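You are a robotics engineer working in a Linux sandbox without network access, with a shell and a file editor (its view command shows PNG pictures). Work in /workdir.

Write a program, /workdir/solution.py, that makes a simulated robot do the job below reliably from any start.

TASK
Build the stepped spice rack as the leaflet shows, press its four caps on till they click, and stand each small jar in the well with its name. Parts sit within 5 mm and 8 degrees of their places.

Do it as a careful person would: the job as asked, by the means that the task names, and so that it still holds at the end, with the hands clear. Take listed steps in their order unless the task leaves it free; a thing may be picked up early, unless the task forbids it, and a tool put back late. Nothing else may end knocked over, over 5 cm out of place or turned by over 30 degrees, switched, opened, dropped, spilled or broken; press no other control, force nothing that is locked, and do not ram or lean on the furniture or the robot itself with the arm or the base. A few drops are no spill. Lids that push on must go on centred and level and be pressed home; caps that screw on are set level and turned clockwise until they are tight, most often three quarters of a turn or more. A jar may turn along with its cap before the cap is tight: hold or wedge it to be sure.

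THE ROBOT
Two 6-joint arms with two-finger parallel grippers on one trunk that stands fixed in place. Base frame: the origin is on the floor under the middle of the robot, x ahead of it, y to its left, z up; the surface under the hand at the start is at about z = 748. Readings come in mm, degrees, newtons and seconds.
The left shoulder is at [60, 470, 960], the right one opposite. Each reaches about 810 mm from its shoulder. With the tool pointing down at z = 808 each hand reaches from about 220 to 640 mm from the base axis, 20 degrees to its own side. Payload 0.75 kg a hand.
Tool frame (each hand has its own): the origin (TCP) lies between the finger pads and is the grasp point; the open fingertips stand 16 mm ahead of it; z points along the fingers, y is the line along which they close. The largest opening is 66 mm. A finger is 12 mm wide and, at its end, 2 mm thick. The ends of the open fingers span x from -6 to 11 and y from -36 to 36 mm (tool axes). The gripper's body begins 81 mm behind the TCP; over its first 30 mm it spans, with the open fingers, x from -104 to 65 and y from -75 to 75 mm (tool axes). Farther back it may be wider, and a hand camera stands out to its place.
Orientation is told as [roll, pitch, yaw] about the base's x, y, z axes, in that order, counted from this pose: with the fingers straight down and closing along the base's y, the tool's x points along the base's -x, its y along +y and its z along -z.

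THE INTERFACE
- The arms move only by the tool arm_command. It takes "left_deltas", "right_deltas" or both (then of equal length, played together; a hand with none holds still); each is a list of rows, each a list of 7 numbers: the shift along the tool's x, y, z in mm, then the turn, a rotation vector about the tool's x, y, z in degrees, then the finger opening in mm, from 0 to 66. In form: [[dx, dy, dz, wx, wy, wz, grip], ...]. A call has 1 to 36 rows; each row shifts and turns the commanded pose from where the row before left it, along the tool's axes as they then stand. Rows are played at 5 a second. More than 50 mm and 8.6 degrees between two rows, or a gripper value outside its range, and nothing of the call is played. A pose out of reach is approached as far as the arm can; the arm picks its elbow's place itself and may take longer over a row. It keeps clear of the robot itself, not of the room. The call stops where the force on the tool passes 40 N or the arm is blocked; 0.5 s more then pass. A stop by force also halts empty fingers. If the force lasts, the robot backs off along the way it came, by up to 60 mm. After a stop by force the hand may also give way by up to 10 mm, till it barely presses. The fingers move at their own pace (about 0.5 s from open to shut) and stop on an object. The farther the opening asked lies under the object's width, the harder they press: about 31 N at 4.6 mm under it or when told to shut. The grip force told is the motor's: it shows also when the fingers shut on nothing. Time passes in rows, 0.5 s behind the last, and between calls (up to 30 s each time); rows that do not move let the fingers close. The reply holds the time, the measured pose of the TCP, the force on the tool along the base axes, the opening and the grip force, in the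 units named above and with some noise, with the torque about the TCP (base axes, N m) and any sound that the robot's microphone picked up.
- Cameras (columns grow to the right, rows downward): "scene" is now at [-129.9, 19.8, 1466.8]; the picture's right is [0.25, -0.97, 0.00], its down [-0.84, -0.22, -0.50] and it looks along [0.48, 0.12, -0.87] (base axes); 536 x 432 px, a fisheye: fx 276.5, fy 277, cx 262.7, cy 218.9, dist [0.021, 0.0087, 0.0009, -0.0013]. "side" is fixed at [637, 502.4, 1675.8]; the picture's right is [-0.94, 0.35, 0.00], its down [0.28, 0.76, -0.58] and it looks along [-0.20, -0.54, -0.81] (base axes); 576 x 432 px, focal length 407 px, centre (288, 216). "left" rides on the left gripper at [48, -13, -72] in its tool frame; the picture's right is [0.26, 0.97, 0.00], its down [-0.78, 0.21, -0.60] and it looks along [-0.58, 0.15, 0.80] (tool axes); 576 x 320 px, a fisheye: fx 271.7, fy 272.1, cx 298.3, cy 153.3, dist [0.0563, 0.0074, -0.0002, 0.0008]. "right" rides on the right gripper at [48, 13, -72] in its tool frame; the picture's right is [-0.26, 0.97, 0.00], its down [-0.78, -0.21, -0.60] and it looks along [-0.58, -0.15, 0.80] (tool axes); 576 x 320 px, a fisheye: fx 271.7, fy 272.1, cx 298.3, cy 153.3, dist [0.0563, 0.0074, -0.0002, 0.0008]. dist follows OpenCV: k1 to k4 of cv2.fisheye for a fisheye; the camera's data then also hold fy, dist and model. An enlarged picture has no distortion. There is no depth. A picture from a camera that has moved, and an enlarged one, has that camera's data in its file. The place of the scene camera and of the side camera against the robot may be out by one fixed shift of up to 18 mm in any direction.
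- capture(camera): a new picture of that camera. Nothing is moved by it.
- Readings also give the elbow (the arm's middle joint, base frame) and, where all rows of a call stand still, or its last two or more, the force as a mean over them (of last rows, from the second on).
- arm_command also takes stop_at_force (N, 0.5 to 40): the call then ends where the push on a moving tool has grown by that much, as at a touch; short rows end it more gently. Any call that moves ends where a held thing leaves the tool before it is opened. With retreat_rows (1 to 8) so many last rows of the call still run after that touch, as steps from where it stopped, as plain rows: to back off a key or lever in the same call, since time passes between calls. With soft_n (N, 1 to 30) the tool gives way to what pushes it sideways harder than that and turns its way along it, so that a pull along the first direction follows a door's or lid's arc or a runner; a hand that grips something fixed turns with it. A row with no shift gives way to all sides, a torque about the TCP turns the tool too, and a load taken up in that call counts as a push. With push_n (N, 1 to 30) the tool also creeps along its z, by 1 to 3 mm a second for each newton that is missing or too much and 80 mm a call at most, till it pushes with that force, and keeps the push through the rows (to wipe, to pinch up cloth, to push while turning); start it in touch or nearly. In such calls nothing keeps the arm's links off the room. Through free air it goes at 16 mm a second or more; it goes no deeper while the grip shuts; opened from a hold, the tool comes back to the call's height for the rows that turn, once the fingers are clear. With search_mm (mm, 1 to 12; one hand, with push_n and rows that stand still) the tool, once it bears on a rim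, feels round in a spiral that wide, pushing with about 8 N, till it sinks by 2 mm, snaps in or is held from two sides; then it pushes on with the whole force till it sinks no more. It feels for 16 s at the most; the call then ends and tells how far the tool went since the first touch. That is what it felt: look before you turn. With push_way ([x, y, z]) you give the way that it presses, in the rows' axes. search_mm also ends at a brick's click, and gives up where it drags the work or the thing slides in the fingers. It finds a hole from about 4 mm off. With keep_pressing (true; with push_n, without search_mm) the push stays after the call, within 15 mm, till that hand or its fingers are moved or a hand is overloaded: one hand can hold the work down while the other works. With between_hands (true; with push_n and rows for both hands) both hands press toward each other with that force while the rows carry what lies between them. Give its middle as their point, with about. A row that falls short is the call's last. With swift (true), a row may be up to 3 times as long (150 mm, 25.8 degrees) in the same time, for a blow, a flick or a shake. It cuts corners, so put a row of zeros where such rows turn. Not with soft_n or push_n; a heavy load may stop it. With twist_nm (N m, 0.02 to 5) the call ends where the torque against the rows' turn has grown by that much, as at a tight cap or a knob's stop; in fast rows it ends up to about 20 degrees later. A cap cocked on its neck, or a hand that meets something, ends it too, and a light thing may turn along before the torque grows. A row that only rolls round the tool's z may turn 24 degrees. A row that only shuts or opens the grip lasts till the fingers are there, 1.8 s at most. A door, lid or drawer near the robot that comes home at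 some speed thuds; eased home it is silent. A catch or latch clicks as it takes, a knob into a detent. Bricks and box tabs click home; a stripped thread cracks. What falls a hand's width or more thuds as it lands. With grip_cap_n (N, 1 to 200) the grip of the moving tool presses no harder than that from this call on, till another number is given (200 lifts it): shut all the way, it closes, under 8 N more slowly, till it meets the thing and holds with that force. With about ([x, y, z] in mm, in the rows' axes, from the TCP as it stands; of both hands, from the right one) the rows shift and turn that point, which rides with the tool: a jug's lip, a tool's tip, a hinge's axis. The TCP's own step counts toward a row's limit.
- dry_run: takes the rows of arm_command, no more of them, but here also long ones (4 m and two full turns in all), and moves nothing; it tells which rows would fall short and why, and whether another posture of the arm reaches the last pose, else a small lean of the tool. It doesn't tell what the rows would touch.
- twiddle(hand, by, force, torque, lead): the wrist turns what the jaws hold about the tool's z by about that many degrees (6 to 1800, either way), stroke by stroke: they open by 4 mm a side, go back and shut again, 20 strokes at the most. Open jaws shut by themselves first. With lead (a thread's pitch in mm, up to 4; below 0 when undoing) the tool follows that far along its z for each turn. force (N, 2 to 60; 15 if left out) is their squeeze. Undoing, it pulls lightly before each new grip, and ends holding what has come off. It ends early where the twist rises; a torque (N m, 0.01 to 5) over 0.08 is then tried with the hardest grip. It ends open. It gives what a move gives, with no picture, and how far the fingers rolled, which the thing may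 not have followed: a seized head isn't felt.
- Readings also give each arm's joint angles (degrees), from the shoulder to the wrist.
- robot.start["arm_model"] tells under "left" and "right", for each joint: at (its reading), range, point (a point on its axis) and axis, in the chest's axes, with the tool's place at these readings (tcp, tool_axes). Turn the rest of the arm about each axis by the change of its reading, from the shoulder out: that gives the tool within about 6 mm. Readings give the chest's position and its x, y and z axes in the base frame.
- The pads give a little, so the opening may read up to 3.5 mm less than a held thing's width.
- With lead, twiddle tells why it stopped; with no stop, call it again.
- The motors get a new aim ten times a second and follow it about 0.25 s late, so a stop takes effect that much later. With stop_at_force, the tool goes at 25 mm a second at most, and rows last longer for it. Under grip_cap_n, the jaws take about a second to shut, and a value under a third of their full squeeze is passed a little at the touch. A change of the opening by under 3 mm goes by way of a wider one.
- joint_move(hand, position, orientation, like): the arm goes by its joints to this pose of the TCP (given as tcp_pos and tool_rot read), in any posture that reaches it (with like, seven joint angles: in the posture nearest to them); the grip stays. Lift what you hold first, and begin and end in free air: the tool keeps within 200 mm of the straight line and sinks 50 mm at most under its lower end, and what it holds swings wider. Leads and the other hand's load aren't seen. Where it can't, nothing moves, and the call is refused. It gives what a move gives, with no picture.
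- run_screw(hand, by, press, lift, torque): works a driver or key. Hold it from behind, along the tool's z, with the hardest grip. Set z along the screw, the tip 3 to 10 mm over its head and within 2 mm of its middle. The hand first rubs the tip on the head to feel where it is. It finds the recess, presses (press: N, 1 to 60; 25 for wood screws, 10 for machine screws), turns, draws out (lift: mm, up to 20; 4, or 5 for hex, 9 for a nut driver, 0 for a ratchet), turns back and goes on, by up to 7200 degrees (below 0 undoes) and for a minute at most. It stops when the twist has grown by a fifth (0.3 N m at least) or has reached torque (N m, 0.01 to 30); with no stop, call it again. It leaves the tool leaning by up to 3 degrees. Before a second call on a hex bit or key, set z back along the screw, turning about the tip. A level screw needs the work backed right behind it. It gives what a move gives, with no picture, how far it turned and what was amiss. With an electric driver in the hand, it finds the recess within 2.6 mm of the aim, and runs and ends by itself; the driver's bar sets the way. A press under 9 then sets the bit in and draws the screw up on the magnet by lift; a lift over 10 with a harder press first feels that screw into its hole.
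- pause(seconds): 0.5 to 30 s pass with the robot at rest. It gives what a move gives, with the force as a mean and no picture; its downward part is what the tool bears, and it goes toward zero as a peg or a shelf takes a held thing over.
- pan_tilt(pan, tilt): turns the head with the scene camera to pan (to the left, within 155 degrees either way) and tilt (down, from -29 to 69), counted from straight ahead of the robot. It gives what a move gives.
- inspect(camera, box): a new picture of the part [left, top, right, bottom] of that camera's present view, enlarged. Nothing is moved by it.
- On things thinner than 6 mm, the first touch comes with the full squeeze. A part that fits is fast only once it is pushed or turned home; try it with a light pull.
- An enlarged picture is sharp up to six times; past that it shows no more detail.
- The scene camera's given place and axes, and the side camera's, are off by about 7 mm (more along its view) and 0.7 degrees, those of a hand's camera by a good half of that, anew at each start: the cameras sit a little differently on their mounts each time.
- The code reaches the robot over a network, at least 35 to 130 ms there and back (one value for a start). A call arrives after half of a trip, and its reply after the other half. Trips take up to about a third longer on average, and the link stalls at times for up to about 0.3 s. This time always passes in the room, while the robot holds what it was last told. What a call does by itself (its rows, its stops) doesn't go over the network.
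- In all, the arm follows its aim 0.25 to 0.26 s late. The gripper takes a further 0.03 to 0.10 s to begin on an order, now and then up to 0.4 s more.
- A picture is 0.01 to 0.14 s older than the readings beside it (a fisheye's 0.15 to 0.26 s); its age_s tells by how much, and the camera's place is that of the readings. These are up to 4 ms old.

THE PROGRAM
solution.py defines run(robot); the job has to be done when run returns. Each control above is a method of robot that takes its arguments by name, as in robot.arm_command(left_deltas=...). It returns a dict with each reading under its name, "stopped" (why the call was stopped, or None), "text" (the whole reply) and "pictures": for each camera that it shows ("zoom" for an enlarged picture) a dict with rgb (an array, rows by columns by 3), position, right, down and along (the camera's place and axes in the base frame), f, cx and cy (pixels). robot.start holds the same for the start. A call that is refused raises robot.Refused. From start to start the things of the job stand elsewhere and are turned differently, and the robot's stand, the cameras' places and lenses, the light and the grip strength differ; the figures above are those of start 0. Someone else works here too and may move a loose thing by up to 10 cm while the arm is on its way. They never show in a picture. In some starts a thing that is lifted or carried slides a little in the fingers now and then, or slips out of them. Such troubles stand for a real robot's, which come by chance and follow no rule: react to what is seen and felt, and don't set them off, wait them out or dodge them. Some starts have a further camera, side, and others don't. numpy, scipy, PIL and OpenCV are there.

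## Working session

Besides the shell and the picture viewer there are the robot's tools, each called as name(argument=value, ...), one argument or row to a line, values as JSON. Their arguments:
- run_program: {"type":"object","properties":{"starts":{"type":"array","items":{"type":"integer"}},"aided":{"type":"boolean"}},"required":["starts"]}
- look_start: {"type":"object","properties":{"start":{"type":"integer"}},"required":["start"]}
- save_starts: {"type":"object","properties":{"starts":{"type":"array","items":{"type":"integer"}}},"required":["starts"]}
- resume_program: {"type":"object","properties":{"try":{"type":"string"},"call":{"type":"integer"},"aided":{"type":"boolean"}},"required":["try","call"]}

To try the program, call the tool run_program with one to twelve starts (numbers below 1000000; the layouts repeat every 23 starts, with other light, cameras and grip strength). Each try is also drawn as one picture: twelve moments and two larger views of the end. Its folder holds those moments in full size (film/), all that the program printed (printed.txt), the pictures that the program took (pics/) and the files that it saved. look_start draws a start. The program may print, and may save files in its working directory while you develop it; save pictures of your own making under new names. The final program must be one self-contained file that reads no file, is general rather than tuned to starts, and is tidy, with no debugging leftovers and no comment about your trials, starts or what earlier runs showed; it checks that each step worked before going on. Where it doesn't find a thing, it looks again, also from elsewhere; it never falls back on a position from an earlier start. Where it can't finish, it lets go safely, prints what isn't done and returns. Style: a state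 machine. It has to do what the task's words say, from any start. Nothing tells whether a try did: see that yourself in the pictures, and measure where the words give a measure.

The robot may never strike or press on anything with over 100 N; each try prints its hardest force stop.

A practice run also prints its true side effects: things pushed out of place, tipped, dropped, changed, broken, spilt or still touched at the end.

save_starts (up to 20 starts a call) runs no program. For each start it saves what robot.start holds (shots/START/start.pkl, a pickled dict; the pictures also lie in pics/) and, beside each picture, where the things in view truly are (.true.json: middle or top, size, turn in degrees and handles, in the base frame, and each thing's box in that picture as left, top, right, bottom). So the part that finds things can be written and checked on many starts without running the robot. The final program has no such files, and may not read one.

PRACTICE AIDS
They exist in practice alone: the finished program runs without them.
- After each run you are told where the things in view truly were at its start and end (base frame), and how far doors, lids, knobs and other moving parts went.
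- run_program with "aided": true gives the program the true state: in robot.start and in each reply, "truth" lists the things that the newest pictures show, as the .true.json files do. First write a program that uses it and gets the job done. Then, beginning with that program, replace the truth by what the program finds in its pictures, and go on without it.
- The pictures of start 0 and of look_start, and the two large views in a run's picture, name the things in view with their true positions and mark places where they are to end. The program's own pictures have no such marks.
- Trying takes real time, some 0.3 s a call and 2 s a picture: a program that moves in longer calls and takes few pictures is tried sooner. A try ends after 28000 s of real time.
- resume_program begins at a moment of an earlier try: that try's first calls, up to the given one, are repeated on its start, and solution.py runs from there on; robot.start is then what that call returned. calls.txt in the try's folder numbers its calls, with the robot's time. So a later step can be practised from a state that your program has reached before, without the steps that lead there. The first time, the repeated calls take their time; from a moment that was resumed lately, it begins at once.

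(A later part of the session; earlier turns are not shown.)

```bash
cd /workdir; wc -l dev/parts/*; cat dev/parts/p57_finder.py
```

```text
   102 dev/parts/p10_geometry.py
    94 dev/parts/p20_kinematics.py
   159 dev/parts/p30_shapes.py
   195 dev/parts/p35_kit.py
   296 dev/parts/p40_fitting.py
    43 dev/parts/p45_gripper.py
   325 dev/parts/p50_arm.py
    99 dev/parts/p55_plan.py
   356 dev/parts/p57_finder.py
   337 dev/parts/p70_planning.py
   424 dev/parts/p75_world.py
   172 dev/parts/p80_seats.py
   738 dev/parts/p90_machine.py
  3340 total
# ----------------------------------------------------------------------------------------------
# Finding and naming the parts
# ----------------------------------------------------------------------------------------------

BENCH_LOW, BENCH_HIGH = np.array([200.0, -680.0]), np.array([850.0, 680.0])
TABLE_LOW, TABLE_HIGH = np.array([-200.0, -610.0]), np.array([380.0, 610.0])
PALETTE = {"salt": (203, 199, 209), "paprika": (134, 37, 31), "dill": (80, 113, 53),
           "turmeric": (196, 160, 31), "pepper": (39, 36, 36), "cinnamon": (91, 54, 35),
           "poppy": (65, 91, 129), "curry": (183, 100, 29), "sumac": (85, 42, 75),
           "rose": (205, 133, 152)}
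FAINT = {"salt": 0.12}  # how much less of its outline shows, as the filling is as pale as glass
WELLS = {"light shelf": ("salt", "paprika", "dill", "turmeric", "pepper"),
         "dark shelf": ("cinnamon", "poppy", "curry", "sumac", "rose")}
STOCK = {"plinth": ["plinth"], "leaflet": ["leaflet"], "shelf": list(WELLS), "rail": ["rail"],
         "side": ["side"] * 2, "jar": list(PALETTE), "cap": ["cap"] * 4}


def disc(radius, count=40):
    """Points spread evenly over a disc in the x-y plane."""
    number = np.arange(count) + 0.5
    return radius * np.sqrt(number / count)[:, None] * np.c_[np.cos(2.4 * number),
                                                             np.sin(2.4 * number), 0.0 * number]


def colour_at(views, points, bodies):
    """The median colour of the points in the view that sees most of them, or None."""
    seen, view = max(((v.sees(points, bodies, -1.0), v) for v in views), key=lambda s: s[0].sum())
    if seen.sum() < 4:
        return None
    return np.median(view.sample(view.rgb, view.project(points[seen])), axis=0)


def colour_gap(colour, expected):
    """Squared difference of hue and, more leniently, of brightness; about 1 for a fair match."""
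    gap = np.log((np.asarray(colour) + 12.0) / (np.asarray(expected) + 12.0))
    return ((gap - gap.mean()) ** 2).sum() / 0.15**2 + gap.mean() ** 2 / 0.45**2


def tipped(kind, turn):
    """The pose of a part that is turned over by a rotation vector and lies on the origin."""
    frame = pose(axes=rotation(turn)) @ pose(-SHAPES[kind].middle)
    return shifted(frame, -Part(kind, frame).lowest * UP)


def turned(rest, first, last, step):
    return [flat_pose(0, 0, BOARD_TOP, yaw) @ rest for yaw in np.arange(first, last, step)]


def resting_poses(kind):
    """The ways in which a part commonly rests at x = y = 0 on the board."""
    upright = np.eye(4)
    if kind == "shelf":
        return [rest for roll in (-9, 0, 9)
                for rest in turned(pose((0, 0, -abs(roll) / 3), rotation((0, roll, 0))), 0, 180, 3)]
    if kind == "rail":
        return turned(upright, 0, 180, 2)
    if kind == "jar":
        return turned(upright, 0, 1, 1) + turned(tipped(kind, (0, 90, 0)), 0, 360, 7.5)
    if kind == "cap":
        return turned(upright, 0, 1, 1) + turned(tipped(kind, (0, 90, 0)), 0, 360, 30)
    if kind == "side":
        return turned(upright, 0, 360, 4)
    return turned(upright, -30, 30, 1.5)


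def fallen_poses(kind):
    """The further ways in which it may rest after a fall: on a face, a cap also on its chamfer."""
    falls = {"side": (((90, 0, 0), 4), ((-90, 0, 0), 4)), "rail": (((0, 90, 0), 2),),
             "cap": (((0, 122, 0), 30), ((0, 180, 0), 360))}
    return [rest for turn, step in falls.get(kind, ())
            for rest in turned(tipped(kind, turn), 0, 360, step)]


def leaning_poses(kind):
    """The ways in which a side may lean on something."""
    return [rest for roll in (-60, -30, 30, 60) if kind == "side"
            for rest in turned(tipped(kind, (roll, 0, 0)), 0, 360, 5)]


def other_rests(part):
    """The other ways in which a cap or the rail may rest at its spot; they look much alike."""
    if part.kind == "cap":
        rests = resting_poses("cap") + fallen_poses("cap")
    elif part.kind == "rail":
        yaw = yaw_of(part.frame[:, 1:]) - 90.0
        roll = 90.0 * round(abs(part.frame[2, 2]))
        rests = [flat_pose(0, 0, BOARD_TOP, yaw) @ tipped("rail", (0, roll, 0))]
    else:
        rests = []
    return [shifted(rest, (*part.middle[:2], part.lowest - BOARD_TOP)) for rest in rests
            if rest[:3, 2] @ part.frame[:3, 2] < 0.97]


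def level_under(board, point):
    """Height of the board or the table at a point."""
    inside = (np.abs(place(inverse(board.frame), point)[..., :2]) < BOARD_HALF).all(axis=-1)
    return np.where(inside, BOARD_TOP, TABLE_TOP)


def find_board(views):
    """Finds the board and the plinth, and sets the views' camera right by their known sizes."""
    plan, found = Plan(views, BENCH_LOW, BENCH_HIGH), []
    for kind, yaws in (("plinth", np.arange(-15, 16, 1.5)), ("board", np.arange(-8, 8.1, 0.5))):
        rises = [found[0].position[2]] if found else BOARD_TOP + np.arange(-18.0, 31.0, 6.0)
        rests = [flat_pose(0, 0, z, yaw) for z in rises for yaw in yaws]
        found.append(Part(kind, plan.search(SHAPES[kind], rests, (330, -220), (720, 220), 1,
                                            pieces=80)[0]))
    for thing in found + views:
        thing.frame = shifted(thing.frame, (0, 0, BOARD_TOP - rises[0]))
    unknowns = [Unknown(views, spread(6.0, 0.6))]
    unknowns += [Unknown(part, spread((5, 5, 0), (0, 0, 0.7))) for part in found]
    fit = Fit(views, found, unknowns).run(4000)
    return found[1] if min(fit.support(part)[0] for part in found) > 0.4 else None


def label_vote(view, frame, others):
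    """How surely a view shows the light label on the plinth's face toward -x, or else its lack."""
    middle, ends = (place(frame, [(-88.5, way * y, z) for y in ys for way in (1, -1)
                                  for z in (4, 7, 10, 13, 16)])
                    for ys in (range(2, 46, 4), range(60, 150, 10)))
    seen = [points[view.sees(points, others, 4.0)] for points in (middle, ends)]
    bottom, top = view.project(place(frame, [(-88, 0, 0), (-88, 0, PLINTH_HEIGHT)]))
    facing = place(inverse(frame), view.position)[0] < -150.0
    if not facing or min(map(len, seen)) < 15 or length(top - bottom) < 10.0:
        return 0.0
    label, plain = (view.sample(view.rgb, view.project(points))[:, 1] + 2.0 for points in seen)
    contrast = math.log(np.percentile(label, 70) / np.median(plain))
    return (contrast - 0.42) * len(label) / len(middle)


def unbroken_edge(frame, views, others):
    """How long the upper half of a rail at this pose runs on unbroken; a view for each end."""
    reach, total = np.arange(115.0, 172.0, 0.5), 0.0
    for end, view in zip((1, -1), views):
        line = place(frame, [(0, end * y, 15) for y in reach]) + 5.0 * UP
        tone = np.log(view.sample(view.tone, view.project(line)))
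        first = np.argmax(np.r_[np.abs(tone[4:] - tone[:-4]).max(axis=1) > 0.1, True]) + 3
        total += reach[first] if view.sees(line[:first + 6], others, 1.0).all() else np.inf
    return total


# What the work so far tells a search: for each kind that was lost, how much poorer a likeness will
# do; and the parts that were thought to be somewhere and were not.
Hints = collections.namedtuple("Hints", "lenience mirages")


class Finder:
    """Looks for parts that are not yet known, in pictures taken from one place."""

    ENOUGH = {"plinth": 0.65, "leaflet": 0.45, "side": 0.62, "shelf": 0.7, "rail": 0.65,
              "jar": 0.55, "cap": 0.5}

    def __init__(self, views, known, hints, witnesses=(), low=BENCH_LOW, high=BENCH_HIGH):
        self.hints = hints
        self.views = list(views) + [view for view in witnesses if view not in views]
        self.known = list(known)
        self.board = next(part for part in known if part.kind == "board")
        self.low = np.maximum(low, self.board.position[:2] + TABLE_LOW)
        self.high = np.minimum(high, self.board.position[:2] + TABLE_HIGH)
        self.plan = Plan(views, self.low - 160.0, self.high + 160.0)
        for part in known:
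            if part is not self.board:
                self.cover(part)

    def cover(self, part):
        """Small and printed parts are blanked out, lest their edges be taken for another part."""
        printed = part.kind == "leaflet" or (part.kind == "shelf" and not self.hints.lenience)
        self.plan.cover(part, wholly=printed or part.round)

    def seeing(self, part):
        corners = place(part.frame, np.vstack(part.shape.corners()))
        return [view for view in self.views if view.inside(view.project(corners), -20.0).any()
                and length(part.middle - view.position) < 2.0 * view.focal[0]]

    def scatter(self, part):
        """How far a part may be from where the search has put it."""
        ray = unit(part.middle - self.plan.eye)
        along_ray = np.r_[10.0 * ray, 0.0, 0.0, 0.0]
        if part.tumbled and part.perched:
            sight = pose(axes=rotation(np.degrees(np.cross(ray, UP))))
            return own_spread(sight, (4.0, 4.0, 15.0), (8.0, 8.0, 1.5))
        if part.fallen:
            return np.c_[spread(3.0, (5.0, 5.0, 1.5)), 1.5 * along_ray]
        if part.kind == "shelf":
            return np.c_[own_spread(part.frame, 3.0, (1.5, 5.0, 1.0)), along_ray]
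        if part.kind == "rail":
            return own_spread(part.frame, (2.5, 10.0, 0.5), (0.0, 0.0, 1.2))
        if part.kind == "side":
            return own_spread(part.frame, (2.5, 3.5, 0.5), (2.0, 0.0, 1.2))
        return part.doubt((2.5, 2.5, 0.5), (0.0, 0.0, 6.0 if part.round else 1.2))[1]

    def settle(self, part):
        """Fits a part's pose to the pictures; tells how well its outline is borne out."""
        views, scatter = self.seeing(part), self.scatter(part)
        if not views:
            return 0.0
        fit = Fit(views, [part], [Unknown(part, scatter, part.middle)], self.known)
        share, count = fit.run(0 if part.round else 300, 3 if part.tumbled else 1).support()
        if (part.kind == "shelf" or (part.tumbled and part.perched)) and share > 0.5:
            self.bring_to_rest(part)
            fit = Fit(views, [part], [Unknown(*part.resting_doubt(0.5))], self.known)
            share, count = fit.run(0).support()
        return share * count / (count + 3.0)

    def bring_to_rest(self, part):
        """Slides a part along the line of sight until it touches what it lies on."""
        ground = Terrain(self.known if part.perched else [self.board])
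        ray = (part.middle - self.plan.eye) / (self.plan.eye[2] - part.middle[2])
        for _ in range(3):
            points = place(part.frame, body_points(part.shape, 7.0))
            gap = np.percentile(points[:, 2] - ground.level(points, 0.0), 1.0)
            part.frame = shifted(part.frame, 0.8 * gap * ray)

    def colour(self, part, points, hidden_by_itself=True):
        bodies = self.known + [part] * hidden_by_itself
        return colour_at(self.views, place(part.frame, points), bodies)

    def facing(self, part, radius, heights):
        """Points on the wall of a round part that face the camera."""
        eye = place(inverse(part.frame), self.plan.eye)
        angles = math.atan2(eye[1], eye[0]) + np.linspace(-0.6, 0.6, 5)
        return np.array([(radius * math.cos(a), radius * math.sin(a), z)
                         for a in angles for z in heights])

    def misfits(self, part):
        """For each name that the part might have, how badly its colours fit; 1 is fair."""
        if part.kind == "cap":
            colour = self.colour(part, self.facing(part, CAP_RADIUS, (4, 7, 10, 13)))
            return {} if colour is None else {"cap": colour_gap(np.maximum(colour, 28), (28,) * 3)}
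        if part.kind == "jar":
            gain, glare = (0.36, 6.0) if part.upright else (0.45, 20.0)
            seen = [(self.colour(part, self.facing(part, 19.0, range(8, 45, 8))), gain, glare)]
            if part.upright:
                seen.append((self.colour(part, disc(15.0) + (0, 0, JAR_HEIGHT)), 1.0, 0.0))
            seen = [entry for entry in seen if entry[0] is not None]
            return {name: np.mean([colour_gap(colour, gain * np.array(tint) + glare)
                                   for colour, gain, glare in seen])
                    for name, tint in PALETTE.items() if seen}
        if part.kind == "shelf":
            return self.read_wells(part)
        return {part.kind: 0.0}

    def read_wells(self, shelf):
        """Tells the shelves apart by their labels, and turns the first name to the left."""
        colours = [self.colour(shelf, disc(12.0) + (0, well * WELL_PITCH, SHELF_THICKNESS))
                   for well in range(2, -3, -1)]
        seen = [well for well, colour in enumerate(colours) if colour is not None]
        if len(seen) < 3:
            return {}
        found = np.array([colours[well] for well in seen])
        found = (found - found.mean(axis=1, keepdims=True) * 0.6)
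        options = []
        for (name, wells), way in itertools.product(WELLS.items(), (1, -1)):
            printed = np.array([PALETTE[spice] for spice in wells[::way]], float)[seen]
            printed = (printed - printed.mean(axis=1, keepdims=True) * 0.6)
            likeness = unit((found - found.mean(axis=0)).ravel()) @ unit(
                (printed - printed.mean(axis=0)).ravel())
            options.append((likeness, name, way))
        likeness, name, way = max(options)
        if way < 0:
            shelf.frame = shelf.frame @ flat_pose(0, 0, 0, 180)
        return {name: (1.0 - likeness) / 0.15}

    def search(self, kind, rests, low, high, count):
        """Likely poses; the rests of a lost cap look so alike that each is searched by itself."""
        pitch, pieces = (3.0, 24) if kind in ("jar", "cap") else (4.0, 50)
        apart = kind == "cap" and kind in self.hints.lenience
        for _, group in itertools.groupby(rests, lambda rest: apart and round(lean_of(rest))):
            yield from self.plan.search(SHAPES[kind], list(group), low, high, count, pitch, pieces)

    def candidates(self, kind, count):
        """Parts of a kind wherever the edges suggest one; one that was lost may lie anyhow."""
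        low = self.low + (kind == "leaflet") * np.array([2 * BOARD_HALF[0], 0.0])
        lost = kind in self.hints.lenience
        for rests in resting_poses(kind), fallen_poses(kind) * lost:
            for frame in self.search(kind, rests, low, self.high, count):
                yield from self.levels(kind, frame)
        if lost:
            yield from self.perches(kind, count // 2)

    def perches(self, kind, count):
        """Parts that may have fallen onto the rack or, if they are large, against anything."""
        rests, ground = resting_poses(kind) + fallen_poses(kind), Terrain(self.known)
        if kind in ("jar", "cap"):
            areas = [place(base.frame, np.vstack(base.shape.corners())) for base in self.known
                     if base.kind in ("plinth", "shelf")]
        else:
            areas = [np.c_[[self.low, self.high], [BOARD_TOP + 15.0] * 2]]
            rests += leaning_poses(kind)
        for area in areas:
            low, high = area.min(axis=0), area.max(axis=0)
            raised = [shifted(rest, (high[2] - 3.0 - BOARD_TOP) * UP) for rest in rests]
            for frame in self.search(kind, raised, low[:2], high[:2], count):
                part = Part(kind, frame, perched=True)
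                if not part.round or abs(ground.level(part.middle, 0.0) - high[2]) < 3.0:
                    yield part

    def levels(self, kind, frame):
        """The parts, on the board or on the table, that look like one at this pose."""
        found = Part(kind, frame)
        if kind == "cap" and not found.upright:
            yield from self.levels(kind, other_rests(found)[0])
        ray = (frame[:3, 3] - self.plan.eye) / (self.plan.eye[2] - frame[2, 3])
        for level in (BOARD_TOP, TABLE_TOP):
            rise = level - (found.lowest if kind != "shelf" else frame[2, 3])
            part = Part(kind, shifted(frame, -rise * ray))
            ground = level_under(self.board, part.middle + disc(5.0 if part.round else 8.0, 8))
            if level == ground.max() or (level in ground and not part.round):
                yield part

    def merit(self, part, names):
        share = self.settle(part) - 0.6 * max(0.7 - self.plan.open_share(part), 0.0)
        solid = [other for other in self.known if not (part.tumbled and other.round)]
        if share < 0.35 or any(part.overlaps(other) for other in solid):
            return 0.0
        part.misfits = self.misfits(part)
        misfit, name = min((part.misfits.get(name, 50.0), name) for name in names)
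        share += 0.6 * FAINT.get(name, 0.0) * (part.upright and misfit < 1.5)
        part.why = share, misfit  # DEV
        unlikely = (part.kind != "jar" and not part.upright) + 1.0 * part.perched
        unlikely += 0.7 * sum(other.kind == part.kind and length(other.middle - part.middle) < 12.0
                              for other in self.hints.mirages)
        return share - (0.1 if unlikely else 0.05) * max(misfit - 1.5, 0.0) - 0.1 * unlikely

    def choose(self, candidates, names, stricter=0.0):
        """Takes the best candidates that agree with each other, up to one for each name."""
        found, rated = [], [(self.merit(part, names), part) for part in candidates]
        while rated and len(found) < len(names):
            merit, part = max(rated, key=lambda entry: entry[0])
            part.merit = merit  # DEV
            if merit < self.ENOUGH[part.kind] + stricter - self.hints.lenience.get(part.kind, 0.0):
                break
            found.append(part)
            self.known.append(part)
            self.cover(part)
            rated = [(self.merit(other, names) if length(other.middle - part.middle) < 130.0
                      else merit, other) for merit, other in rated
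                     if merit > 0.0 and other is not part and len(found) < len(names)]
        self.rest = sorted(rated, key=lambda e: -e[0])[:2]  # DEV
        if found:
            costs = [[part.misfits.get(name, 50.0) for name in names] for part in found]
            for row, column in zip(*linear_sum_assignment(np.sqrt(costs))):
                found[row].name = names[column]
        return found

    def find(self, kind, names):
        """The parts of a kind; if caps are lacking, likely spots are tried in every rest."""
        candidates = list(self.candidates(kind, 12 + 5 * len(names)))
        found = self.choose(candidates, names)
        if kind == "cap" and len(found) < len(names):
            likely = sorted((part for part in candidates if part not in found),
                            key=lambda part: -self.merit(part, names))[:4]
            twins = [Part(kind, frame, perched=part.perched)
                     for part in likely for frame in other_rests(part)]
            found += self.choose(twins, names[len(found):], 0.1)
        return found
```

```bash
cd /workdir; cat dev/parts/p75_world.py
```

```text
# ----------------------------------------------------------------------------------------------
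# What is known of the bench, kept up to date by looking
# ----------------------------------------------------------------------------------------------

class Head:
    """The scene camera, which stays turned to the bench."""

    def __init__(self, robot):
        self.robot = robot
        robot.call("pan_tilt", pan=0.0, tilt=48.0)
        self.wide = View(robot.call("capture", camera="scene")["pictures"]["scene"])
        self.correction = np.eye(4)

    def enlarged(self, centre, half):
        """An enlarged picture of a square that lies within the camera's view."""
        size = np.array([self.wide.width, self.wide.height])
        half = int(np.clip(half, size[0] / 12.0, size[1] / 2.0))
        centre = np.clip(np.round(centre).astype(int), half, size - half)
        box = [*(centre - half).tolist(), *(centre + half).tolist()]
        view = View(self.robot.call("inspect", camera="scene", box=box)["pictures"]["zoom"])
        view.frame = self.correction @ view.told
        return view

    def zoom(self, part, margin=0.0):
        """An enlarged picture of a part and this much around it."""
        radius = 0.62 * length(np.subtract(*part.shape.bounds())) + margin
        half = radius * self.wide.focal[0] / length(part.middle - self.wide.position)
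        return self.enlarged(self.wide.project(part.middle), half)

    def tiles(self, columns=5, rows=2):
        """Enlarged pictures that together cover the bench."""
        pixels = self.wide.project(box_points((*BENCH_LOW + 30.0, TABLE_TOP),
                                              (*BENCH_HIGH - 20.0, TABLE_TOP + 80.0), 150.0))
        low, high = pixels.min(axis=0), pixels.max(axis=0)
        half = 0.55 * max((high - low) / (columns, rows))
        return [self.enlarged((u, v), half)
                for v in np.linspace(low[1] + half, high[1] - half, rows)
                for u in np.linspace(low[0] + half, high[0] - half, columns)]

    def correct(self, view):
        self.correction = view.frame @ inverse(view.told)
        self.wide.frame = self.correction @ self.wide.told


class World:
    """The arms, the cameras and the parts whose places are known."""

    PICTURE_DELAY = 0.5

    def __init__(self, robot):
        self.robot = Listener(robot)
        self.arms = [Arm(self.robot, hand) for hand in HANDS]
        self.head = None
        self.parts, self.hints = [], Hints({}, [])
        stand = Shape().box((-300, -650, 0), (185, 650, 835))
        for arm in self.arms:
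            stand.drum(*arm.linkage.shoulder[:2], 110.0, 835, 1020)
        self.stand = Part("robot", np.eye(4), shape=stand)

    def one(self, kind):
        return next(part for part in self.parts if part.kind == kind)

    def partner(self, arm):
        return next(other for other in self.arms if other is not arm)

    def rack(self):
        """The plinth, then all that is mounted on it."""
        return sorted((part for part in self.parts if part.mounted),
                      key=lambda part: part.kind != "plinth")

    def loose(self):
        held = [arm.held for arm in self.arms]
        return [part for part in self.parts if part.loose and part not in held]

    def neighbours(self, part, point):
        return [other for other in self.loose() if other is not part
                and other.shape.distance(place(inverse(other.frame), [point]))[0] < 70.0]

    def obstacles(self, *left_out):
        return [part for part in (*self.parts, self.stand) if part not in left_out]

    def missing(self, kind):
        """The names of the parts of a kind whose places are not known."""
        names = list(STOCK[kind])
        for part in self.parts:
            if part.kind == kind:
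                names.remove(part.name)
        return names

    # Pictures

    def screened(self, views):
        screens = [screen for arm in self.arms for screen in arm.screens()]
        for view in views:
            view.screens = screens
        return views

    def hand_view(self, arm):
        """A picture of the hand camera at its calibrated pose."""
        time.sleep(self.PICTURE_DELAY)
        calibration = arm.calibration
        reply = self.robot.call("capture", camera=arm.hand)
        view = View(reply["pictures"][arm.hand])
        arm.q = arm.linkage.solve(view.told @ inverse(calibration.mount))
        view.frame = calibration.camera(arm.tool)
        unsure = math.sqrt(calibration.covariance.diagonal()[calibration.MOUNT][:3].max())
        view.screens = [(Body(gripper_shape(arm.width, HAND_BOXES[:1]), arm.tool), 0.4 + unsure)]
        if self.partner(arm).held:
            view.screens += self.partner(arm).screens()
        if arm.held:
            arm.held.frame = arm.load
        return view

    def look(self, arm, doubts=(), head=None, rivals=()):
        """Measures the hand camera's pose together with those of some parts.

        Each doubt is a group of parts, the spread of its pose and the centre of its turns; head is
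        a part that the head camera is to show too; rivals are other poses that the first doubted
        part may be in. Returns the fit, or None if the pictures do not bear the scene out.
        """
        view = self.hand_view(arm)
        zooms = self.screened([self.head.zoom(head)]) if head else []
        prior = arm.calibration.doubt(arm.q)
        unsure = np.trace(prior[:3, :3]) > 25.0
        riding = [view, view.screens[0][0]] + ([arm.held] if arm.held else [])
        near = [part for part in self.parts if part.kind != "leaflet"
                and (length(part.middle - view.position) < 520.0 or part.kind == "board")]
        near += [part for group, *_ in doubts for part in group if part not in near]
        before = {thing: thing.frame for thing in riding + zooms + near}

        def fitted(frames):
            restore(frames)
            unknowns = [Unknown(*doubt) for doubt in doubts]
            unknowns.append(Unknown(riding, np.linalg.cholesky(prior)))
            unknowns += [Unknown(zoom, spread(0.5)) for zoom in zooms]
            return Fit([view] + zooms, near, unknowns).run(*((4000, 8) if unsure else (800, 1)))

        fit = fitted(before)
        if rivals:
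            unknown, part = fit.unknowns[0], doubts[0][0][0]
            if not part.round or fit.merit(unknown) < 1.1:
                frame = fit.better_pose(unknown, rivals)
                fit = fit if frame is None else fitted({**before, part: frame})
        allowances = [self.allowance(group[0]) for group, *_ in doubts]
        fit.doubted = [unknown.members for unknown, allowance in zip(fit.unknowns, allowances)
                       if not fit.bears_out(unknown, allowance)]
        share, count = fit.support()
        self.shown(fit)  # DEV
        least = 0.65 if unsure else 0.5 - max(allowances, default=0.0)
        if share < least or count < (12 if doubts else 25):
            restore(before)
            return None
        for unknown in fit.unknowns:
            if unknown.members in fit.doubted:
                fit.drop(unknown)
        covariance = fit.unknowns[len(doubts)].covariance
        arm.calibration.learn(arm.q, view.frame, np.linalg.inv(covariance) - np.linalg.inv(prior))
        if arm.held and [arm.held] not in fit.doubted:
            arm.grasp = inverse(arm.held.frame) @ arm.tool
        return fit

    def allowance(self, part):
        """How much poorer a likeness will do for a part that is faint or has been hard to find."""
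        return min(FAINT.get(part.name, 0.0) + self.hints.lenience.get(part.kind, 0.0) / 2, 0.18)

    def follow_rack(self, views):
        """Finds the rack anew in pictures of the head camera; tells whether it had been moved."""
        rack, was = self.rack(), self.one("plinth").frame
        others = [part for part in self.parts if not part.mounted]
        rests = [flat_pose(0, 0, BOARD_TOP, yaw_of(was) + turn) for turn in range(-40, 41, 2)]
        plan = Plan(views, was[:2, 3] - 380.0, was[:2, 3] + 380.0)
        found = []
        for frame in [was, *plan.search(SHAPES["plinth"], rests, was[:2, 3] - 120.0,
                                        was[:2, 3] + 120.0, 4, pieces=80)]:
            restore({part: frame @ part.seated for part in rack})
            fit = Fit(views, rack, [Unknown(rack, spread((2.5, 2.5, 0), (0, 0, 0.8)))], others)
            found.append((fit.run(400).support()[0] + 0.08 * (frame is was), rack[0].frame))
        share, frame = max(found, key=lambda entry: entry[0])
        log("  rack", [(round(s, 2), twist_between(was, f)[[0, 1, 5]].round(1).tolist()) for s, f in found[:3]])
        frame = frame if share > 0.45 else was
        restore({part: frame @ part.seated for part in rack})
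        return np.abs(twist_between(was, frame) * (1, 1, 1, 3, 3, 3)).max() > 3.5

    def refresh(self, views, parts):
        """Corrects parts by calibrated views; forgets and returns those that have gone."""
        gone = []
        for part in parts:
            unknown = Unknown(*part.doubt((2.5, 2.5, 0.0), (0.0, 0.0, 1.5)))
            fit = Fit(views, [part], [unknown], self.parts).run(200)
            log("     near %s %.2f of %d" % (part.name, fit.support()[0], len(fit.matched)), unknown.twist[[0, 1, 5]])
            if not fit.bears_out(unknown):
                fit.drop(unknown)
                if len(fit.matched) > 20 and fit.support()[0] < 0.25:
                    gone.append(part)
        self.parts = [part for part in self.parts if part not in gone]
        return gone

    def confirms(self, part):
        """Whether the head camera shows a part clearly where it is thought to be."""
        unknown = Unknown(*part.doubt((1.2, 1.2, 0.5), 0.3))
        fit = Fit(self.screened([self.head.zoom(part)]), [part], [unknown], self.parts).run(200)
        log("     confirm %s %.2f of %d w%.2f" % (part.name, fit.support()[0], len(fit.matched), fit.weakest(unknown)), unknown.twist[:3])
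        share = fit.support()[0] + 0.8 * FAINT.get(part.name, 0.0)
        confirmed = share > 0.55 and length(unknown.twist[:3]) < 4.5
        fit.drop(unknown)
        return confirmed

    def shown(self, fit):  # DEV
        pass  # DEV

    # Moving about

    def clearance(self, arm, terrain, path, margin, opening):
        """The least height of the hand and its load over the things near a path of postures."""
        tools = np.array([arm.calibration.tool(q) for q in path])
        gaps = [terrain.finger_gap(tools, opening, margin),
                terrain.arm_gap(arm, path, tools, margin)]
        if arm.held:
            points = place(inverse(arm.grasp), body_points(arm.held.shape, 14.0))
            gaps.append(terrain.gap(tools, points, margin))
        return np.min(gaps)

    def transit(self, arm, goal, opening=None):
        """Takes one hand to a posture, with the other out of its way."""
        self.park(arm)
        self.move(arm, goal, opening)

    def move(self, arm, goal, opening=None):
        """Goes up as far as needed, across with a new opening, and down."""
        other = self.partner(arm)
        terrain = Terrain(self.obstacles(arm.held) + (other.limbs(other.q) if other.held else []),
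                          floor=BOARD_TOP + JAR_HEIGHT - 10.0)
        rises = (15.0, 35.0, 55.0, 80.0, 115.0, 155.0, 200.0, 260.0)
        ups, downs = (list(itertools.takewhile(
            lambda q: np.isfinite(q).all(),
            [end] + [arm.lifted(arm.calibration.tool(end), rise) for rise in rises]))
            for end in (arm.q, goal))
        best = (0.0, None, None)
        heights = sorted(itertools.product(range(len(ups)), range(len(downs))), key=sum)
        for laps, (up, down) in itertools.product((None, 0, 1), heights):
            across = arm.crossing(ups[up], downs[down], laps)
            room = 0.0 if across is None else self.clearance(arm, terrain, across, 22.0,
                                                             max(arm.width, opening or 0.0))
            if room > best[0]:
                best = room, ups[1:up + 1], [*across[1:], *downs[:down][::-1]]
            if room > 18.0:
                break
        room, climb, descent = best
        if room < 18 or laps is not None: log("   transit room %.0f" % room, laps)  # DEV
        if descent is None:
            raise Bumped("no free way")
        if opening is not None and abs(opening - arm.opening) > 0.5:
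            if climb:
                arm.travel(climb)
            climb, arm.opening = [], opening
        arm.travel(climb + descent)
        if length((arm.linkage.forward(goal) - arm.reading)[:3, 3]) > 6.0:
            log("   DRIFT", (arm.linkage.forward(goal) - arm.reading)[:3, 3])
            arm.swing(goal)

    def park(self, *busy):
        for arm in self.arms:
            if arm not in busy and not arm.parked:
                self.move(arm, arm.parking)

    def touch(self, points, part):
        """The easiest way to set shut fingertips on one of these points of a part, or None."""
        frames = [pose(point) for point in points]
        planner = Planner(self.arms, Part("cap", frames[0]), self.obstacles(part), TOUCHES)
        return planner.easiest(frames)

    def meeting(self, giver):
        """The posture in which one hand best holds its part upright, and the other's hold on it."""
        taker, part, others = self.partner(giver), giver.held, self.obstacles(giver.held)
        frames = np.array([flat_pose(*spot) for spot in itertools.product(
            range(280, 500, 50), range(-200, 201, 50), (910, 960, 1010), range(0, 360, 15))])
        tools, terrain = frames @ giver.grasp, Terrain(others)
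        q, away = (giver.calibration.rough_joints(tools @ pose(-way * UP)) for way in (0, RETREAT))
        costs = strain(q) + 0.5 * strain(away)
        frames, tools, q, costs = (array[costs < 2.0] for array in (frames, tools, q, costs))
        costs += 9.0 * (terrain.arm_gap(giver, q, tools, 22.0) < 35.0)
        costs += 9.0 * (terrain.gap(frames, body_points(part.shape, 14.0), 22.0) < 35.0)
        hovers = pose(70.0 * UP) @ frames[:, None] @ np.array([g.tool for g in GRASPS[part.kind]])
        costs += (strain(taker.calibration.rough_joints(hovers))
                  + [g.cost for g in GRASPS[part.kind]]).min(axis=1)
        best = np.inf, None, None
        for index in np.argsort(costs)[:60:3]:
            planner = Planner([taker], part, others + giver.limbs(q[index]), GRASPS[part.kind])
            hold = planner.easiest([frames[index]])
            if hold and costs[index] + hold.cost < best[0]:
                tool = inverse(frames[index]) @ hold.start @ hold.grasp.tool
                hold.grasp = Grasp(tool, hold.grasp.width, hold.grasp.cost)
                best = costs[index] + hold.cost, q[index], hold
        log("MEETING", *best[:2], best[2] and (best[2].start[:3, 3], yaw_of(best[2].start), best[2].grasp.tool[:3, 3].round()))
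        return best[1:]

    def visit(self, arm, spot, number, facing):
        """Takes the hand camera to one of its viewpoints, if it can to one along a direction."""
        options = self.viewpoints(arm, spot, 190.0) or self.viewpoints(arm, spot)
        sights = [arm.calibration.camera(arm.calibration.tool(q))[:3, 2] for q in options]
        square = np.abs(np.reshape(sights, (-1, 3)) @ facing)
        options = [q for q, share in zip(options, square) if share >= 0.75 * square.max()]
        if options:
            self.transit(arm, options[round(0.382 * number * len(options)) % len(options)],
                         FULL_OPENING)
        return bool(options)

    def viewpoints(self, arm, spot, distance=260.0):
        """Easy postures, clear of everything, from which the hand camera looks at a spot."""
        mount = arm.calibration.mount
        tools = np.array([pose(spot, axes) @ pose(-mount[:3, 3] - distance * mount[:3, 2])
                          for axes in (tool_axes(heading, tilt) for heading in range(-180, 180, 30)
                                       for tilt in (-30, -10, 10, 30))])
        q = arm.calibration.rough_joints(tools)
        easy = strain(q) < 1.5
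        q, tools, terrain = q[easy], tools[easy], Terrain(self.obstacles(arm.held))
        if not len(q):
            return []
        room = np.minimum(terrain.finger_gap(tools, FULL_OPENING, 40.0),
                          terrain.arm_gap(arm, q, tools, 40.0))
        return list(q[(room > 30.0) & (tools[:, 2, 3] > BOARD_TOP + 130.0)])

    # Finding things

    def survey(self):
        """Parks the arms and finds the board and all that the head camera can see on it."""
        for arm in self.arms:
            arm.swing(arm.parking)
        self.head = Head(self.robot)
        views = self.screened(self.head.tiles())
        board = find_board(views)
        if board is None:
            return None
        self.head.correct(views[0])
        self.parts = [board]
        self.discover(views)
        return views

    def discover(self, views, witnesses=(), low=BENCH_LOW, high=BENCH_HIGH):
        """Searches pictures from one place for the parts that are missing."""
        kinds = [kind for kind in STOCK if self.missing(kind)]
        if kinds:
            finder = Finder(views, self.parts, self.hints, witnesses, low, high)
            for kind in kinds:
                self.parts += finder.find(kind, self.missing(kind))

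    def review(self, views, witnesses=()):
        """Tests the loose parts against pictures, and forgets those that are not borne out."""
        loose = self.loose()
        self.parts = [part for part in self.parts if part not in loose]
        finder = Finder(views, self.parts, self.hints, witnesses)
        for kind in HOVER:
            candidates = [twin for part in loose if part.kind == kind
                          for twin in finder.levels(kind, part.frame)]
            self.parts += finder.choose(candidates, self.missing(kind))

    def sift(self, views, witnesses):
        """Searches the ground under each hand view for the parts that are missing."""
        for view in views:
            ahead = view.frame[:3, 2]
            centre = view.position + ahead * (BOARD_TOP - view.position[2]) / ahead[2]
            self.discover([view], witnesses, centre[:2] - 200.0, centre[:2] + 200.0)

    def count_jars(self, views, witnesses):
        """Takes poorer likenesses for missing jars, as an overlooked jar gets knocked over."""
        for lenience, heard in itertools.product((0.0, 0.06, 0.12), (witnesses, [])):
            if names := self.missing("jar"):
                finder = Finder(views, self.parts, self.hints, heard)
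                self.parts += finder.choose(finder.candidates("jar", 30), names, -lenience)

    def find_notches(self, rail):
        """Turns the rail's frame over if the edge that should be whole breaks off at notches."""
        self.park()
        ends = self.head.wide.project(place(rail.frame, [(0, SIDE_Y, 0), (0, -SIDE_Y, 0)]))
        views = self.screened([self.head.enlarged(end, 0) for end in ends])
        others, turned = self.obstacles(rail, self.stand), rail.frame @ upended("rail")
        own, other = (unbroken_edge(frame, views, others) for frame in (rail.frame, turned))
        log("  notches", own, other)
        if own < 305.0 and (rail.upright or own < other):
            rail.frame = turned

    def find_front(self, views):
        """Turns the plinth's frame so that its FRONT label faces -x; tells if that is sure."""
        plinth = self.one("plinth")
        turned = plinth.frame @ flat_pose(0, 0, 0, 180)
        others = [part for part in self.parts if part.loose]
        vote = sum(label_vote(view, plinth.frame, others) - label_vote(view, turned, others)
                   for view in views)
        log("front %.2f" % vote)
        if vote < 0.0:
            plinth.frame = turned
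        if abs(vote) > 0.08:
            plinth.seated = np.eye(4)
        return plinth.mounted

    def tour(self, arm, spots):
        """Looks at each spot from the posture that teaches most about the arm; returns the fits."""
        fits = []
        for spot in spots:
            options = self.viewpoints(arm, spot)
            if options:
                self.transit(arm, max(options, key=lambda q: np.linalg.slogdet(
                    arm.calibration.doubt(q))[1] - 0.006 * np.abs(q - arm.q).max()), FULL_OPENING)
                fits.append(self.look(arm))
        return [fit for fit in fits if fit]

    def calibrate(self, arm, spots):
        """Calibrates an arm by a tour, or by another if that fits poorly; returns the views."""
        tours = []
        for first in (0, 3, 1):
            arm.calibration = Calibration(arm.linkage, arm.calibration.mount)
            fits = self.tour(arm, np.roll(spots, -first, axis=0))
            share = np.median([fit.support()[0] for fit in fits] + [0.0] * (len(spots) - len(fits)))
            log("calibrated", arm.hand, "%.2f" % share)
            tours.append((share, arm.calibration, [fit.views[0] for fit in fits]))
            if share > 0.66:
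                break
        _, arm.calibration, views = max(tours, key=lambda tour: tour[0])
        return views


def restore(frames):
    for thing, frame in frames.items():
        thing.frame = frame
```

```bash
cd /workdir; sed -n 1,420p dev/parts/p90_machine.py
```

```text
# ----------------------------------------------------------------------------------------------
# The state machine
# ----------------------------------------------------------------------------------------------

class Builder:
    """Each state does one piece of the work, checks it, and returns the state that follows."""

    LOOKOUTS = ((30, 60), (-60, 130), (-90, 20), (-70, 290), (80, 300), (-60, 450), (100, 450),
                (170, 300))
    SITES = ((0, 0), (25, 0), (41, 0), (30, 10), (30, -10), (15, 18), (15, -18))
    NEAREST, BESIDE, STROKE = 10.0, 280.0, 100.0
    TAPS = (0.0, 0.8, -0.8, 1.6, -1.6, 0.4, -0.4, 2.4, -2.4)
    PRESSING = (8.0, 14.0, 20.0, 26.0)

    def __init__(self, robot):
        self.world = World(robot)
        self.seats = leaflet_seats()
        self.sites = self.home = self.seat = self.part = self.transfer = self.socket = None
        self.tries = collections.Counter()
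        self.pressed, self.origin, self.jammed = set(), [], False

    def run(self, state):
        while state:
            self.checkpoint(state)  # DEV
            try:
                state = state()
            except Exception as trouble:
                log("  BUMPED", trouble if isinstance(trouble, Bumped) else __import__("traceback").format_exc())
                print("Backing off:", trouble)
                self.jammed = state == self.recover and "force" in str(trouble)
                state = self.recover

    def checkpoint(self, state):  # DEV
        pass  # DEV

    def again(self, what, limit):
        """Counts a try at something for the present seat; false once there have been too many."""
        self.tries[self.seat, what] += 1
        return self.tries[self.seat, what] <= limit

    @property
    def arm(self):
        return self.transfer.arm

    @property
    def berth(self):
        """The room that the hand leaves to loose parts; it shrinks where no route was found."""
        return BERTH * max(1.0 - self.tries[self.seat, "crowded"] / 2.0, 0.0)

    def lookouts(self, arm):
        spots = [(x, y * arm.side, 0) for x, y in self.LOOKOUTS]
        return place(self.world.one("board").frame, spots)

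    # Finding things

    def survey(self):
        """Finds the parts with the head camera, and calibrates both arms against them."""
        world = self.world
        if not self.again("survey", 3):
            return self.finish
        tiles = world.survey()
        if tiles is None or world.missing("plinth"):
            return self.survey
        views = [view for arm in world.arms for view in world.calibrate(arm, self.lookouts(arm))]
        world.review(tiles, views)
        if any(world.missing(kind) for kind in STOCK):
            world.sift(views, tiles + views)
            world.count_jars(tiles, views)
        if not (world.find_front(tiles) or world.find_front(views)):
            return self.survey
        log("missing", {k: world.missing(k) for k in STOCK if world.missing(k)})
        return self.choose

    def search(self):
        """Finds the rack and the missing parts with the head camera, then from over the bench."""
        world = self.world
        if not self.again("search", 10):
            return self.finish
        before = self.tries[self.seat, "search"] - 1
        world.hints.lenience.clear()
        world.hints.lenience.update({thing.kind: 0.04 * min(before, 5)
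                                     for thing in (self.seat, self.part) if thing})
        spots = [self.part.position] if self.part and before > 1 else []
        witnesses = [fit.views[0] for arm in world.arms for fit in world.tour(arm, spots)]
        world.park()
        tiles = world.screened(world.head.tiles())
        world.follow_rack(tiles)
        world.discover(tiles, witnesses)
        if before:
            world.count_jars(tiles, witnesses)
        for arm in world.arms:
            for spot in self.lookouts(arm):
                if not self.seat or self.candidates():
                    world.count_jars(tiles, witnesses)
                    return self.choose
                views = [fit.views[0] for fit in world.tour(arm, [spot])]
                world.sift(views, views + tiles)
        return self.choose

    def candidates(self):
        """The loose parts for the present seat; one that lies on the rack goes first.

        A side that is lost may lie in the other's groove, so it has to be found first.
        """
        parts = [part for part in self.world.loose() if part.name == self.seat.name]
        if self.seat.kind == "side" and self.world.missing("side"):
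            return []
        return ([part for part in parts if length(part.position - self.goal[:3, 3]) < 30.0]
                or [part for part in parts if part.perched] or parts)

    @property
    def goal(self):
        return self.world.one("plinth").frame @ self.seat.frame

    # Setting the plinth within reach

    def site_options(self):
        """Ways to slide the rack, with their price: nearer, and once shelved, over to one arm."""
        plinth, board = self.world.one("plinth").frame, self.world.one("board").frame
        for pull, turn in self.SITES:
            site = shifted(plinth @ flat_pose(0, 0, 0, turn), (-pull, 0.0, 0.0))
            yield {"shelf": site}, 6.0 * (pull > 0) + pull / 20.0 + abs(turn) / 4.0
        local = inverse(board) @ plinth
        site = board @ flat_pose(self.NEAREST, local[1, 3], 0, 180 * round(yaw_of(local) / 180))
        aside = math.copysign(self.BESIDE, site[1, 3]) - site[1, 3]
        yield {"shelf": site, "cap": shifted(site, aside * board[:3, 1])}, 45.0

    def best_sites(self):
        """Where the rack is to stand from which kind of part on, for its seats to be in reach."""
        world, best = self.world, (np.inf, {})
        board, footing = Terrain([world.one("board")]), body_points(SHAPES["plinth"])
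        fixed = world.obstacles(*world.rack(), *world.loose())
        for sites, cost in self.site_options():
            if cost and board.gap(np.array([*sites.values()]), footing, 4.0).min() < -5.0:
                continue
            site = sites["shelf"]
            for count, seat in enumerate(self.seats, 1):
                site = sites.get(seat.kind, site)
                if seat.part is None and cost < best[0]:
                    *built, part = (Part(one.kind, site @ one.frame) for one in self.seats[:count])
                    planner = Planner(world.arms, part, [*fixed, Part("plinth", site), *built])
                    transfer = planner.easiest([part.frame])
                    cost += transfer.cost * (2 - part.round) if transfer else 90.0
            log("site", twist_between(world.one("plinth").frame, site)[[0, 1, 5]].round(), round(cost))
            best = min(best, (cost, sites), key=lambda option: option[0])
        return best[1]

    def clear_track(self, stages):
        """The state that takes a loose part out of the plinth's way, if one lies there."""
        ground = Terrain([Part("plinth", stage) for stage in stages], floor=0.0)
        room = [surroundings(SHAPES["plinth"], stage, 40.0) for stage in stages]
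        for part in self.world.loose():
            if ground.level(place(part.frame, body_points(part.shape)), 10.0).any():
                return self.move_aside(part, room)
        return None

    def handles(self):
        """By which of its parts which arm slides the rack: by both sides, or by the top shelf."""
        world = self.world
        if self.seat.kind == "shelf":
            return zip(sorted(world.rack()[1:], key=lambda side: -side.position[1]), world.arms)
        shelves = [seat.part for seat in self.seats if seat.kind == "shelf"]
        return [(shelves[-1], max(world.arms, key=lambda arm: arm.side * self.sites["cap"][1, 3]))]

    def draw(self):
        """Slides the rack to the site where it is to take the next parts."""
        world, plinth, kind = self.world, self.world.one("plinth"), self.seat.kind
        way = twist_between(plinth.frame, self.sites[kind])
        near_enough = length(way * (1, 1, 0, 0, 0, 2)) < (5.0 if kind == "shelf" else 9.0)
        if near_enough or not self.again("draw", 12):
            del self.sites[kind]
            return self.choose
        stages = [nudged(plinth.frame, share * way) for share in (0.5, 1.0)]
        if clearing := self.clear_track(stages):
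            return clearing
        passed = [Part(part.kind, plinth.frame @ inverse(stage) @ part.frame)
                  for part in world.loose() for stage in stages]
        holds = {}
        for part, arm in self.handles():
            planner = Planner([arm], part, world.obstacles(part) + passed, berth=BERTH)
            holds[part] = planner.easiest([part.frame])
        if not all(holds.values()):
            del self.sites[kind]
            return self.choose
        log("DRAW", way, [(hold.cost, hold.grasp.tool[:3, 3].round()) for hold in holds.values()])
        arms = [hold.arm for hold in holds.values()]
        world.park(*arms)
        for part, hold in holds.items():
            arm, tool = hold.arm, part.frame @ hold.grasp.tool
            opening, rise = self.clearances(part, tool, hold.grasp.width)
            world.move(arm, arm.lifted(tool, rise), opening)
            fit = world.look(arm, [rack_doubt(world.rack())])
            if not fit or fit.doubted:
                return self.recover
            arm.column(part.frame @ hold.grasp.tool, rise, 0.0)
        self.pull(self.sites[kind], arms)
        log("  left to go", twist_between(plinth.frame, self.sites[kind]))
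        return self.draw

    def pull(self, site, arms):
        """The hands shut on the rack, slide it to a site and let go."""
        plinth = self.world.one("plinth")
        way, rows = twist_between(plinth.frame, site), {}
        openings = [arm.opening for arm in arms]
        for arm in arms:
            tools = [nudged(arm.tool, step, plinth.position)
                     for step in np.linspace(0.0, way, 6 + round(length(way[:3]) / 4.0))]
            arm.grip(0.0)
            push = 3.0 * unit((tools[-1] - tools[0])[:3, 3]) - 1.5 * UP
            rows[arm] = arm.rows(arm.aims(arm.path(tools), push))
        send(rows)
        for arm, opening in zip(arms, openings):
            arm.grip(opening)
        self.leave_rack(site, arms)

    def leave_rack(self, site, arms):
        """Takes the hands from the rack that they have slid to a site, and finds it anew."""
        world = self.world
        restore({part: site @ part.seated for part in world.rack()})
        for arm in arms:
            arm.column(arm.tool, 0.0, 35.0)
        world.park()
        world.follow_rack(world.screened([world.head.zoom(world.one("plinth"), 60.0)]))

    def put_back(self):
        """Pushes the finished rack back with open fingers: first lengthwise, then across."""
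        world, plinth = self.world, self.world.one("plinth")
        way = place(inverse(plinth.frame), self.home)
        axis = int(abs(way[1]) >= 15.0)
        if abs(way[axis]) < 15.0 or not self.again("put back", 7):
            return self.finish
        ahead, stroke = np.sign(way[axis]) * np.eye(3)[axis], min(abs(way[axis]), self.STROKE)
        spot = pose(10.0 * UP - (plinth.shape.bounds()[1][axis] + 10.0) * ahead,
                    about_z(yaw_of(ahead[:, None])))
        target = Part("side", plinth.frame @ spot)
        hold = Planner(world.arms, target, world.obstacles(), SHOVES).easiest([target.frame])
        if not hold:
            return self.finish
        log("PUT BACK", stroke * ahead, hold.arm.hand, hold.cost)
        arm, touch = hold.arm, spot @ hold.grasp.tool
        world.transit(arm, arm.lifted(plinth.frame @ touch, 35.0), FULL_OPENING)
        fit = world.look(arm, [rack_doubt(world.rack())])
        if not fit or fit.doubted:
            return self.recover
        arm.column(plinth.frame @ touch, 35.0, 0.0)
        steps = np.linspace(0.0, stroke + 10.0, 6 + round(stroke / 4.0))
        tools = [plinth.frame @ pose(step * ahead) @ touch for step in steps]
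        arm.slide(tools, np.outer(np.minimum(steps / 3.0, 5.0), plinth.frame[:3, :3] @ ahead))
        arm.slide(tools[:-7:-1])
        self.leave_rack(plinth.frame @ pose(stroke * ahead), [arm])
        log("  left to go", plinth.position - self.home, yaw_of(plinth.frame))
        return self.put_back

    # Bringing a part

    def choose(self):
        """Takes the next step of the leaflet and plans how a part gets there."""
        world = self.world
        self.seat = next((seat for seat in self.seats if seat.part is None), None)
        if self.seat and self.seat.kind == "shelf" and self.sites is None:
            self.sites = self.best_sites()
            if len(self.sites) > 1:
                self.home = world.one("plinth").position - (25.0, 0.0, 0.0)
        if self.seat and self.sites and self.seat.kind in self.sites:
            return self.draw
        if self.unclicked() and self.tries["press"] < 30:
            return self.press
        if self.seat is None:
            return self.inspect
        if not self.candidates():
            return self.search
        if self.seat.kind == "rail" and not world.one("rail").capsized:
            if world.one("rail").tumbled or self.tries[self.seat, "search"]:
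                world.find_notches(world.one("rail"))
        routes = [(route, part) for part in self.candidates() if (route := self.route(part))]
        if not routes:
            return self.make_way
        route, self.part = min(routes, key=lambda entry: entry[0][0].cost)
        self.transfer = route[0]
        log("STEP", self.seat.words, "cost %.1f" % route[0].cost, [(t.arm.hand, *np.round(t.end[:2, 3]).tolist()) for t in route], "grasp", np.round(self.transfer.grasp.tool[:3, 3]), "tilt %.0f" % (180 - lean_of(route[-1].end @ route[-1].grasp.tool)))
        return self.fetch

    def route(self, part):
        """The transfers that take a part to the present seat, if possible in a fresh hold."""
        fresh = [grasp for grasp in grasps_of(part) if self.tries[self.seat, grasp] < 3]
        arms, others = self.world.arms, self.world.obstacles(part)
        route = Planner(arms, part, others, fresh, self.berth).route(self.goal)
        if not route and fresh != grasps_of(part):
            route = Planner(arms, part, others, berth=self.berth).route(self.goal)
        return route

    def make_way(self):
        """Moves a neighbour that leaves the hand no room at a part or at its seat."""
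        world, wanted = self.world, self.candidates()[0]
        ends = [wanted.frame, self.goal]
        reserved = [surroundings(wanted.shape, end, 90.0) for end in ends]

        def gap(part):
            return min(wanted.shape.distance(place(inverse(end), [part.middle]))[0] for end in ends)

        nearest = sorted((part for part in world.loose() if part is not wanted), key=gap)[:5]
        for count, part in enumerate(nearest, 1):
            others = world.obstacles(wanted, *nearest[:count])
            if Planner(world.arms, wanted, others, berth=self.berth).route(self.goal):
                return self.move_aside(part, reserved)
        return self.give_up_on(wanted)

    def move_aside(self, part, reserved):
        planner = Planner(self.world.arms, part, self.world.obstacles(part), berth=self.berth)
        route = planner.route(None, reserved)
        if not route:
            return self.give_up_on(part)
        self.part, self.transfer = part, route[0]
        log("ASIDE", part.name, np.round(part.position), [(t.arm.hand, *np.round(t.end[:2, 3]).tolist()) for t in route])
        return self.fetch

    def give_up_on(self, part):
        """No route was found: plans with less room to spare, and after that looks again."""
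        self.part = part
        return self.choose if self.again("crowded", 2) else self.lose

    def clearances(self, part, tool, width):
        """The opening with which to come at a part, and the rise over it and its neighbours."""
        opening = Terrain(self.world.obstacles(part)).opening(tool, width)
        rises = np.arange(25.0, 120.0, 5.0)
        tools = np.array([shifted(tool, rise * UP) for rise in rises])
        gaps = Terrain([part, *self.world.loose()]).finger_gap(tools, opening, 14.0)
        return opening, rises[np.argmax(gaps > 10.0)]

    def fetch(self):
        """Goes to the part, makes sure that it is still there, and takes it."""
        world, arm, part, grasp = self.world, self.arm, self.part, self.transfer.grasp
        if not self.again("fetch", 16):
            return self.finish
        part.frame = self.transfer.start
        on_bench = part.fallen or part.position[2] < BOARD_TOP + 3.0
        self.origin = [part.frame] * bool(on_bench and not (part.round or part.perched))
        tool = part.frame @ grasp.tool
        opening, rise = self.clearances(part, tool, grasp.width)
        world.transit(arm, arm.lifted(tool, rise), opening)
        rivals = [part.frame, *part.lookalikes()] + other_rests(part) * (not part.perched)
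        plain = part.kind == "jar" or (part.kind == "cap" and part.upright)
        head = None if plain and not part.perched else part
        fit = world.look(arm, [part.resting_doubt()], head, rivals)
        if not fit or (fit.doubted and not fit.hides(part)):
            return self.lose
        if world.refresh(fit.views[:1], world.neighbours(part, tool[:3, 3])):
            return self.search
        change = twist_between(self.transfer.start, part.frame)
        if length(change[:3]) > 6.0 or length(change[3:]) > 15.0:
            return self.choose
        if not self.take(arm, grasp, rise):
            return self.lose
        if grasp in TOPPLES:
            return self.topple
        arm.column(arm.tool, 0.0, 30.0)
        return self.hand_over if part.fallen else self.carry

    def take(self, arm, grasp, rise):
        """Goes down to the part, lines the fingers up by sight and shuts them; true if held."""
        part, opening = self.part, arm.opening
        tool = part.frame @ grasp.tool
        arm.column(tool, rise, 0.0)
        fit = self.world.look(arm, [part.doubt((1.0, 1.0, 0.3), (0.0, 0.0, 0.7))])
        if fit and (not fit.doubted or fit.hides(part)):
            tool = part.frame @ grasp.tool
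            log("  before closing", twist_between(np.eye(4), inverse(tool) @ arm.tool))
            if length(twist_between(tool, arm.tool)[:3]) > 2.0:
                arm.slide([tool] * 2)
            offset = twist_between(np.eye(4), inverse(tool) @ arm.tool)
            arm.grip(0.0)
            log("  width", arm.width)
            if -5.0 < arm.width - grasp.width < 2.5:
                arm.held = part
                arm.grasp = grasp.tool @ nudged(np.eye(4), offset * (1, 0, 1, 0, 1, 0))
                return True
            arm.grip(opening)
        arm.column(tool, 0.0, rise)
        return False

    def topple(self):
        """Rolls a rail that stands upside down over one edge, and lets it sink onto that face."""
        arm, turn = self.arm, twist_between(self.transfer.start, self.transfer.end)[3:]
        edge = place(arm.load, 20.0 * UP) + 5.0 * unit(np.cross(turn, UP))
        tools = [nudged(arm.tool, np.r_[0.5 * UP, share * turn], edge)
                 for share in np.linspace(0.04, 0.49, 11)]
        arm.slide(tools)
        self.world.parts.remove(self.part)
        arm.held = None
        arm.grip(self.transfer.grasp.width + 9.0)
        arm.slide([tools[-1] @ pose(-back * UP) for back in range(4, 45, 5)])
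        return self.search

    def hand_over(self):
        """Holds a fallen part upright in the air, for the other hand to take it and set it down."""
        world, giver, part = self.world, self.arm, self.part
        self.tries[self.seat, self.transfer.grasp] += 3
        posture, hold = world.meeting(giver)
        if not hold:
            return self.put_down
        world.transit(giver, posture)
        self.weigh_up()
        taker, tool = hold.arm, part.frame @ hold.grasp.tool
        opening, rise = self.clearances(part, tool, hold.grasp.width)
        world.move(taker, taker.lifted(tool, rise), opening)
        fit = world.look(taker, [part.doubt(2.5, 1.5)], part, part.lookalikes())
        if not fit or fit.doubted or not self.take(taker, hold.grasp, rise):
            return self.recover
        giver.held, self.transfer, self.origin = None, hold, []
        giver.grip(giver.width + 16.0)
        giver.slide([giver.tool @ pose(-RETREAT * (step / 9) ** 2 * UP) for step in range(1, 10)])
        world.park(taker)
        return self.put_down

    def lose(self):
        """The part is not where it was thought to be."""
        self.world.parts.remove(self.part)
        self.world.hints.mirages.append(self.part)
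        return self.search
```

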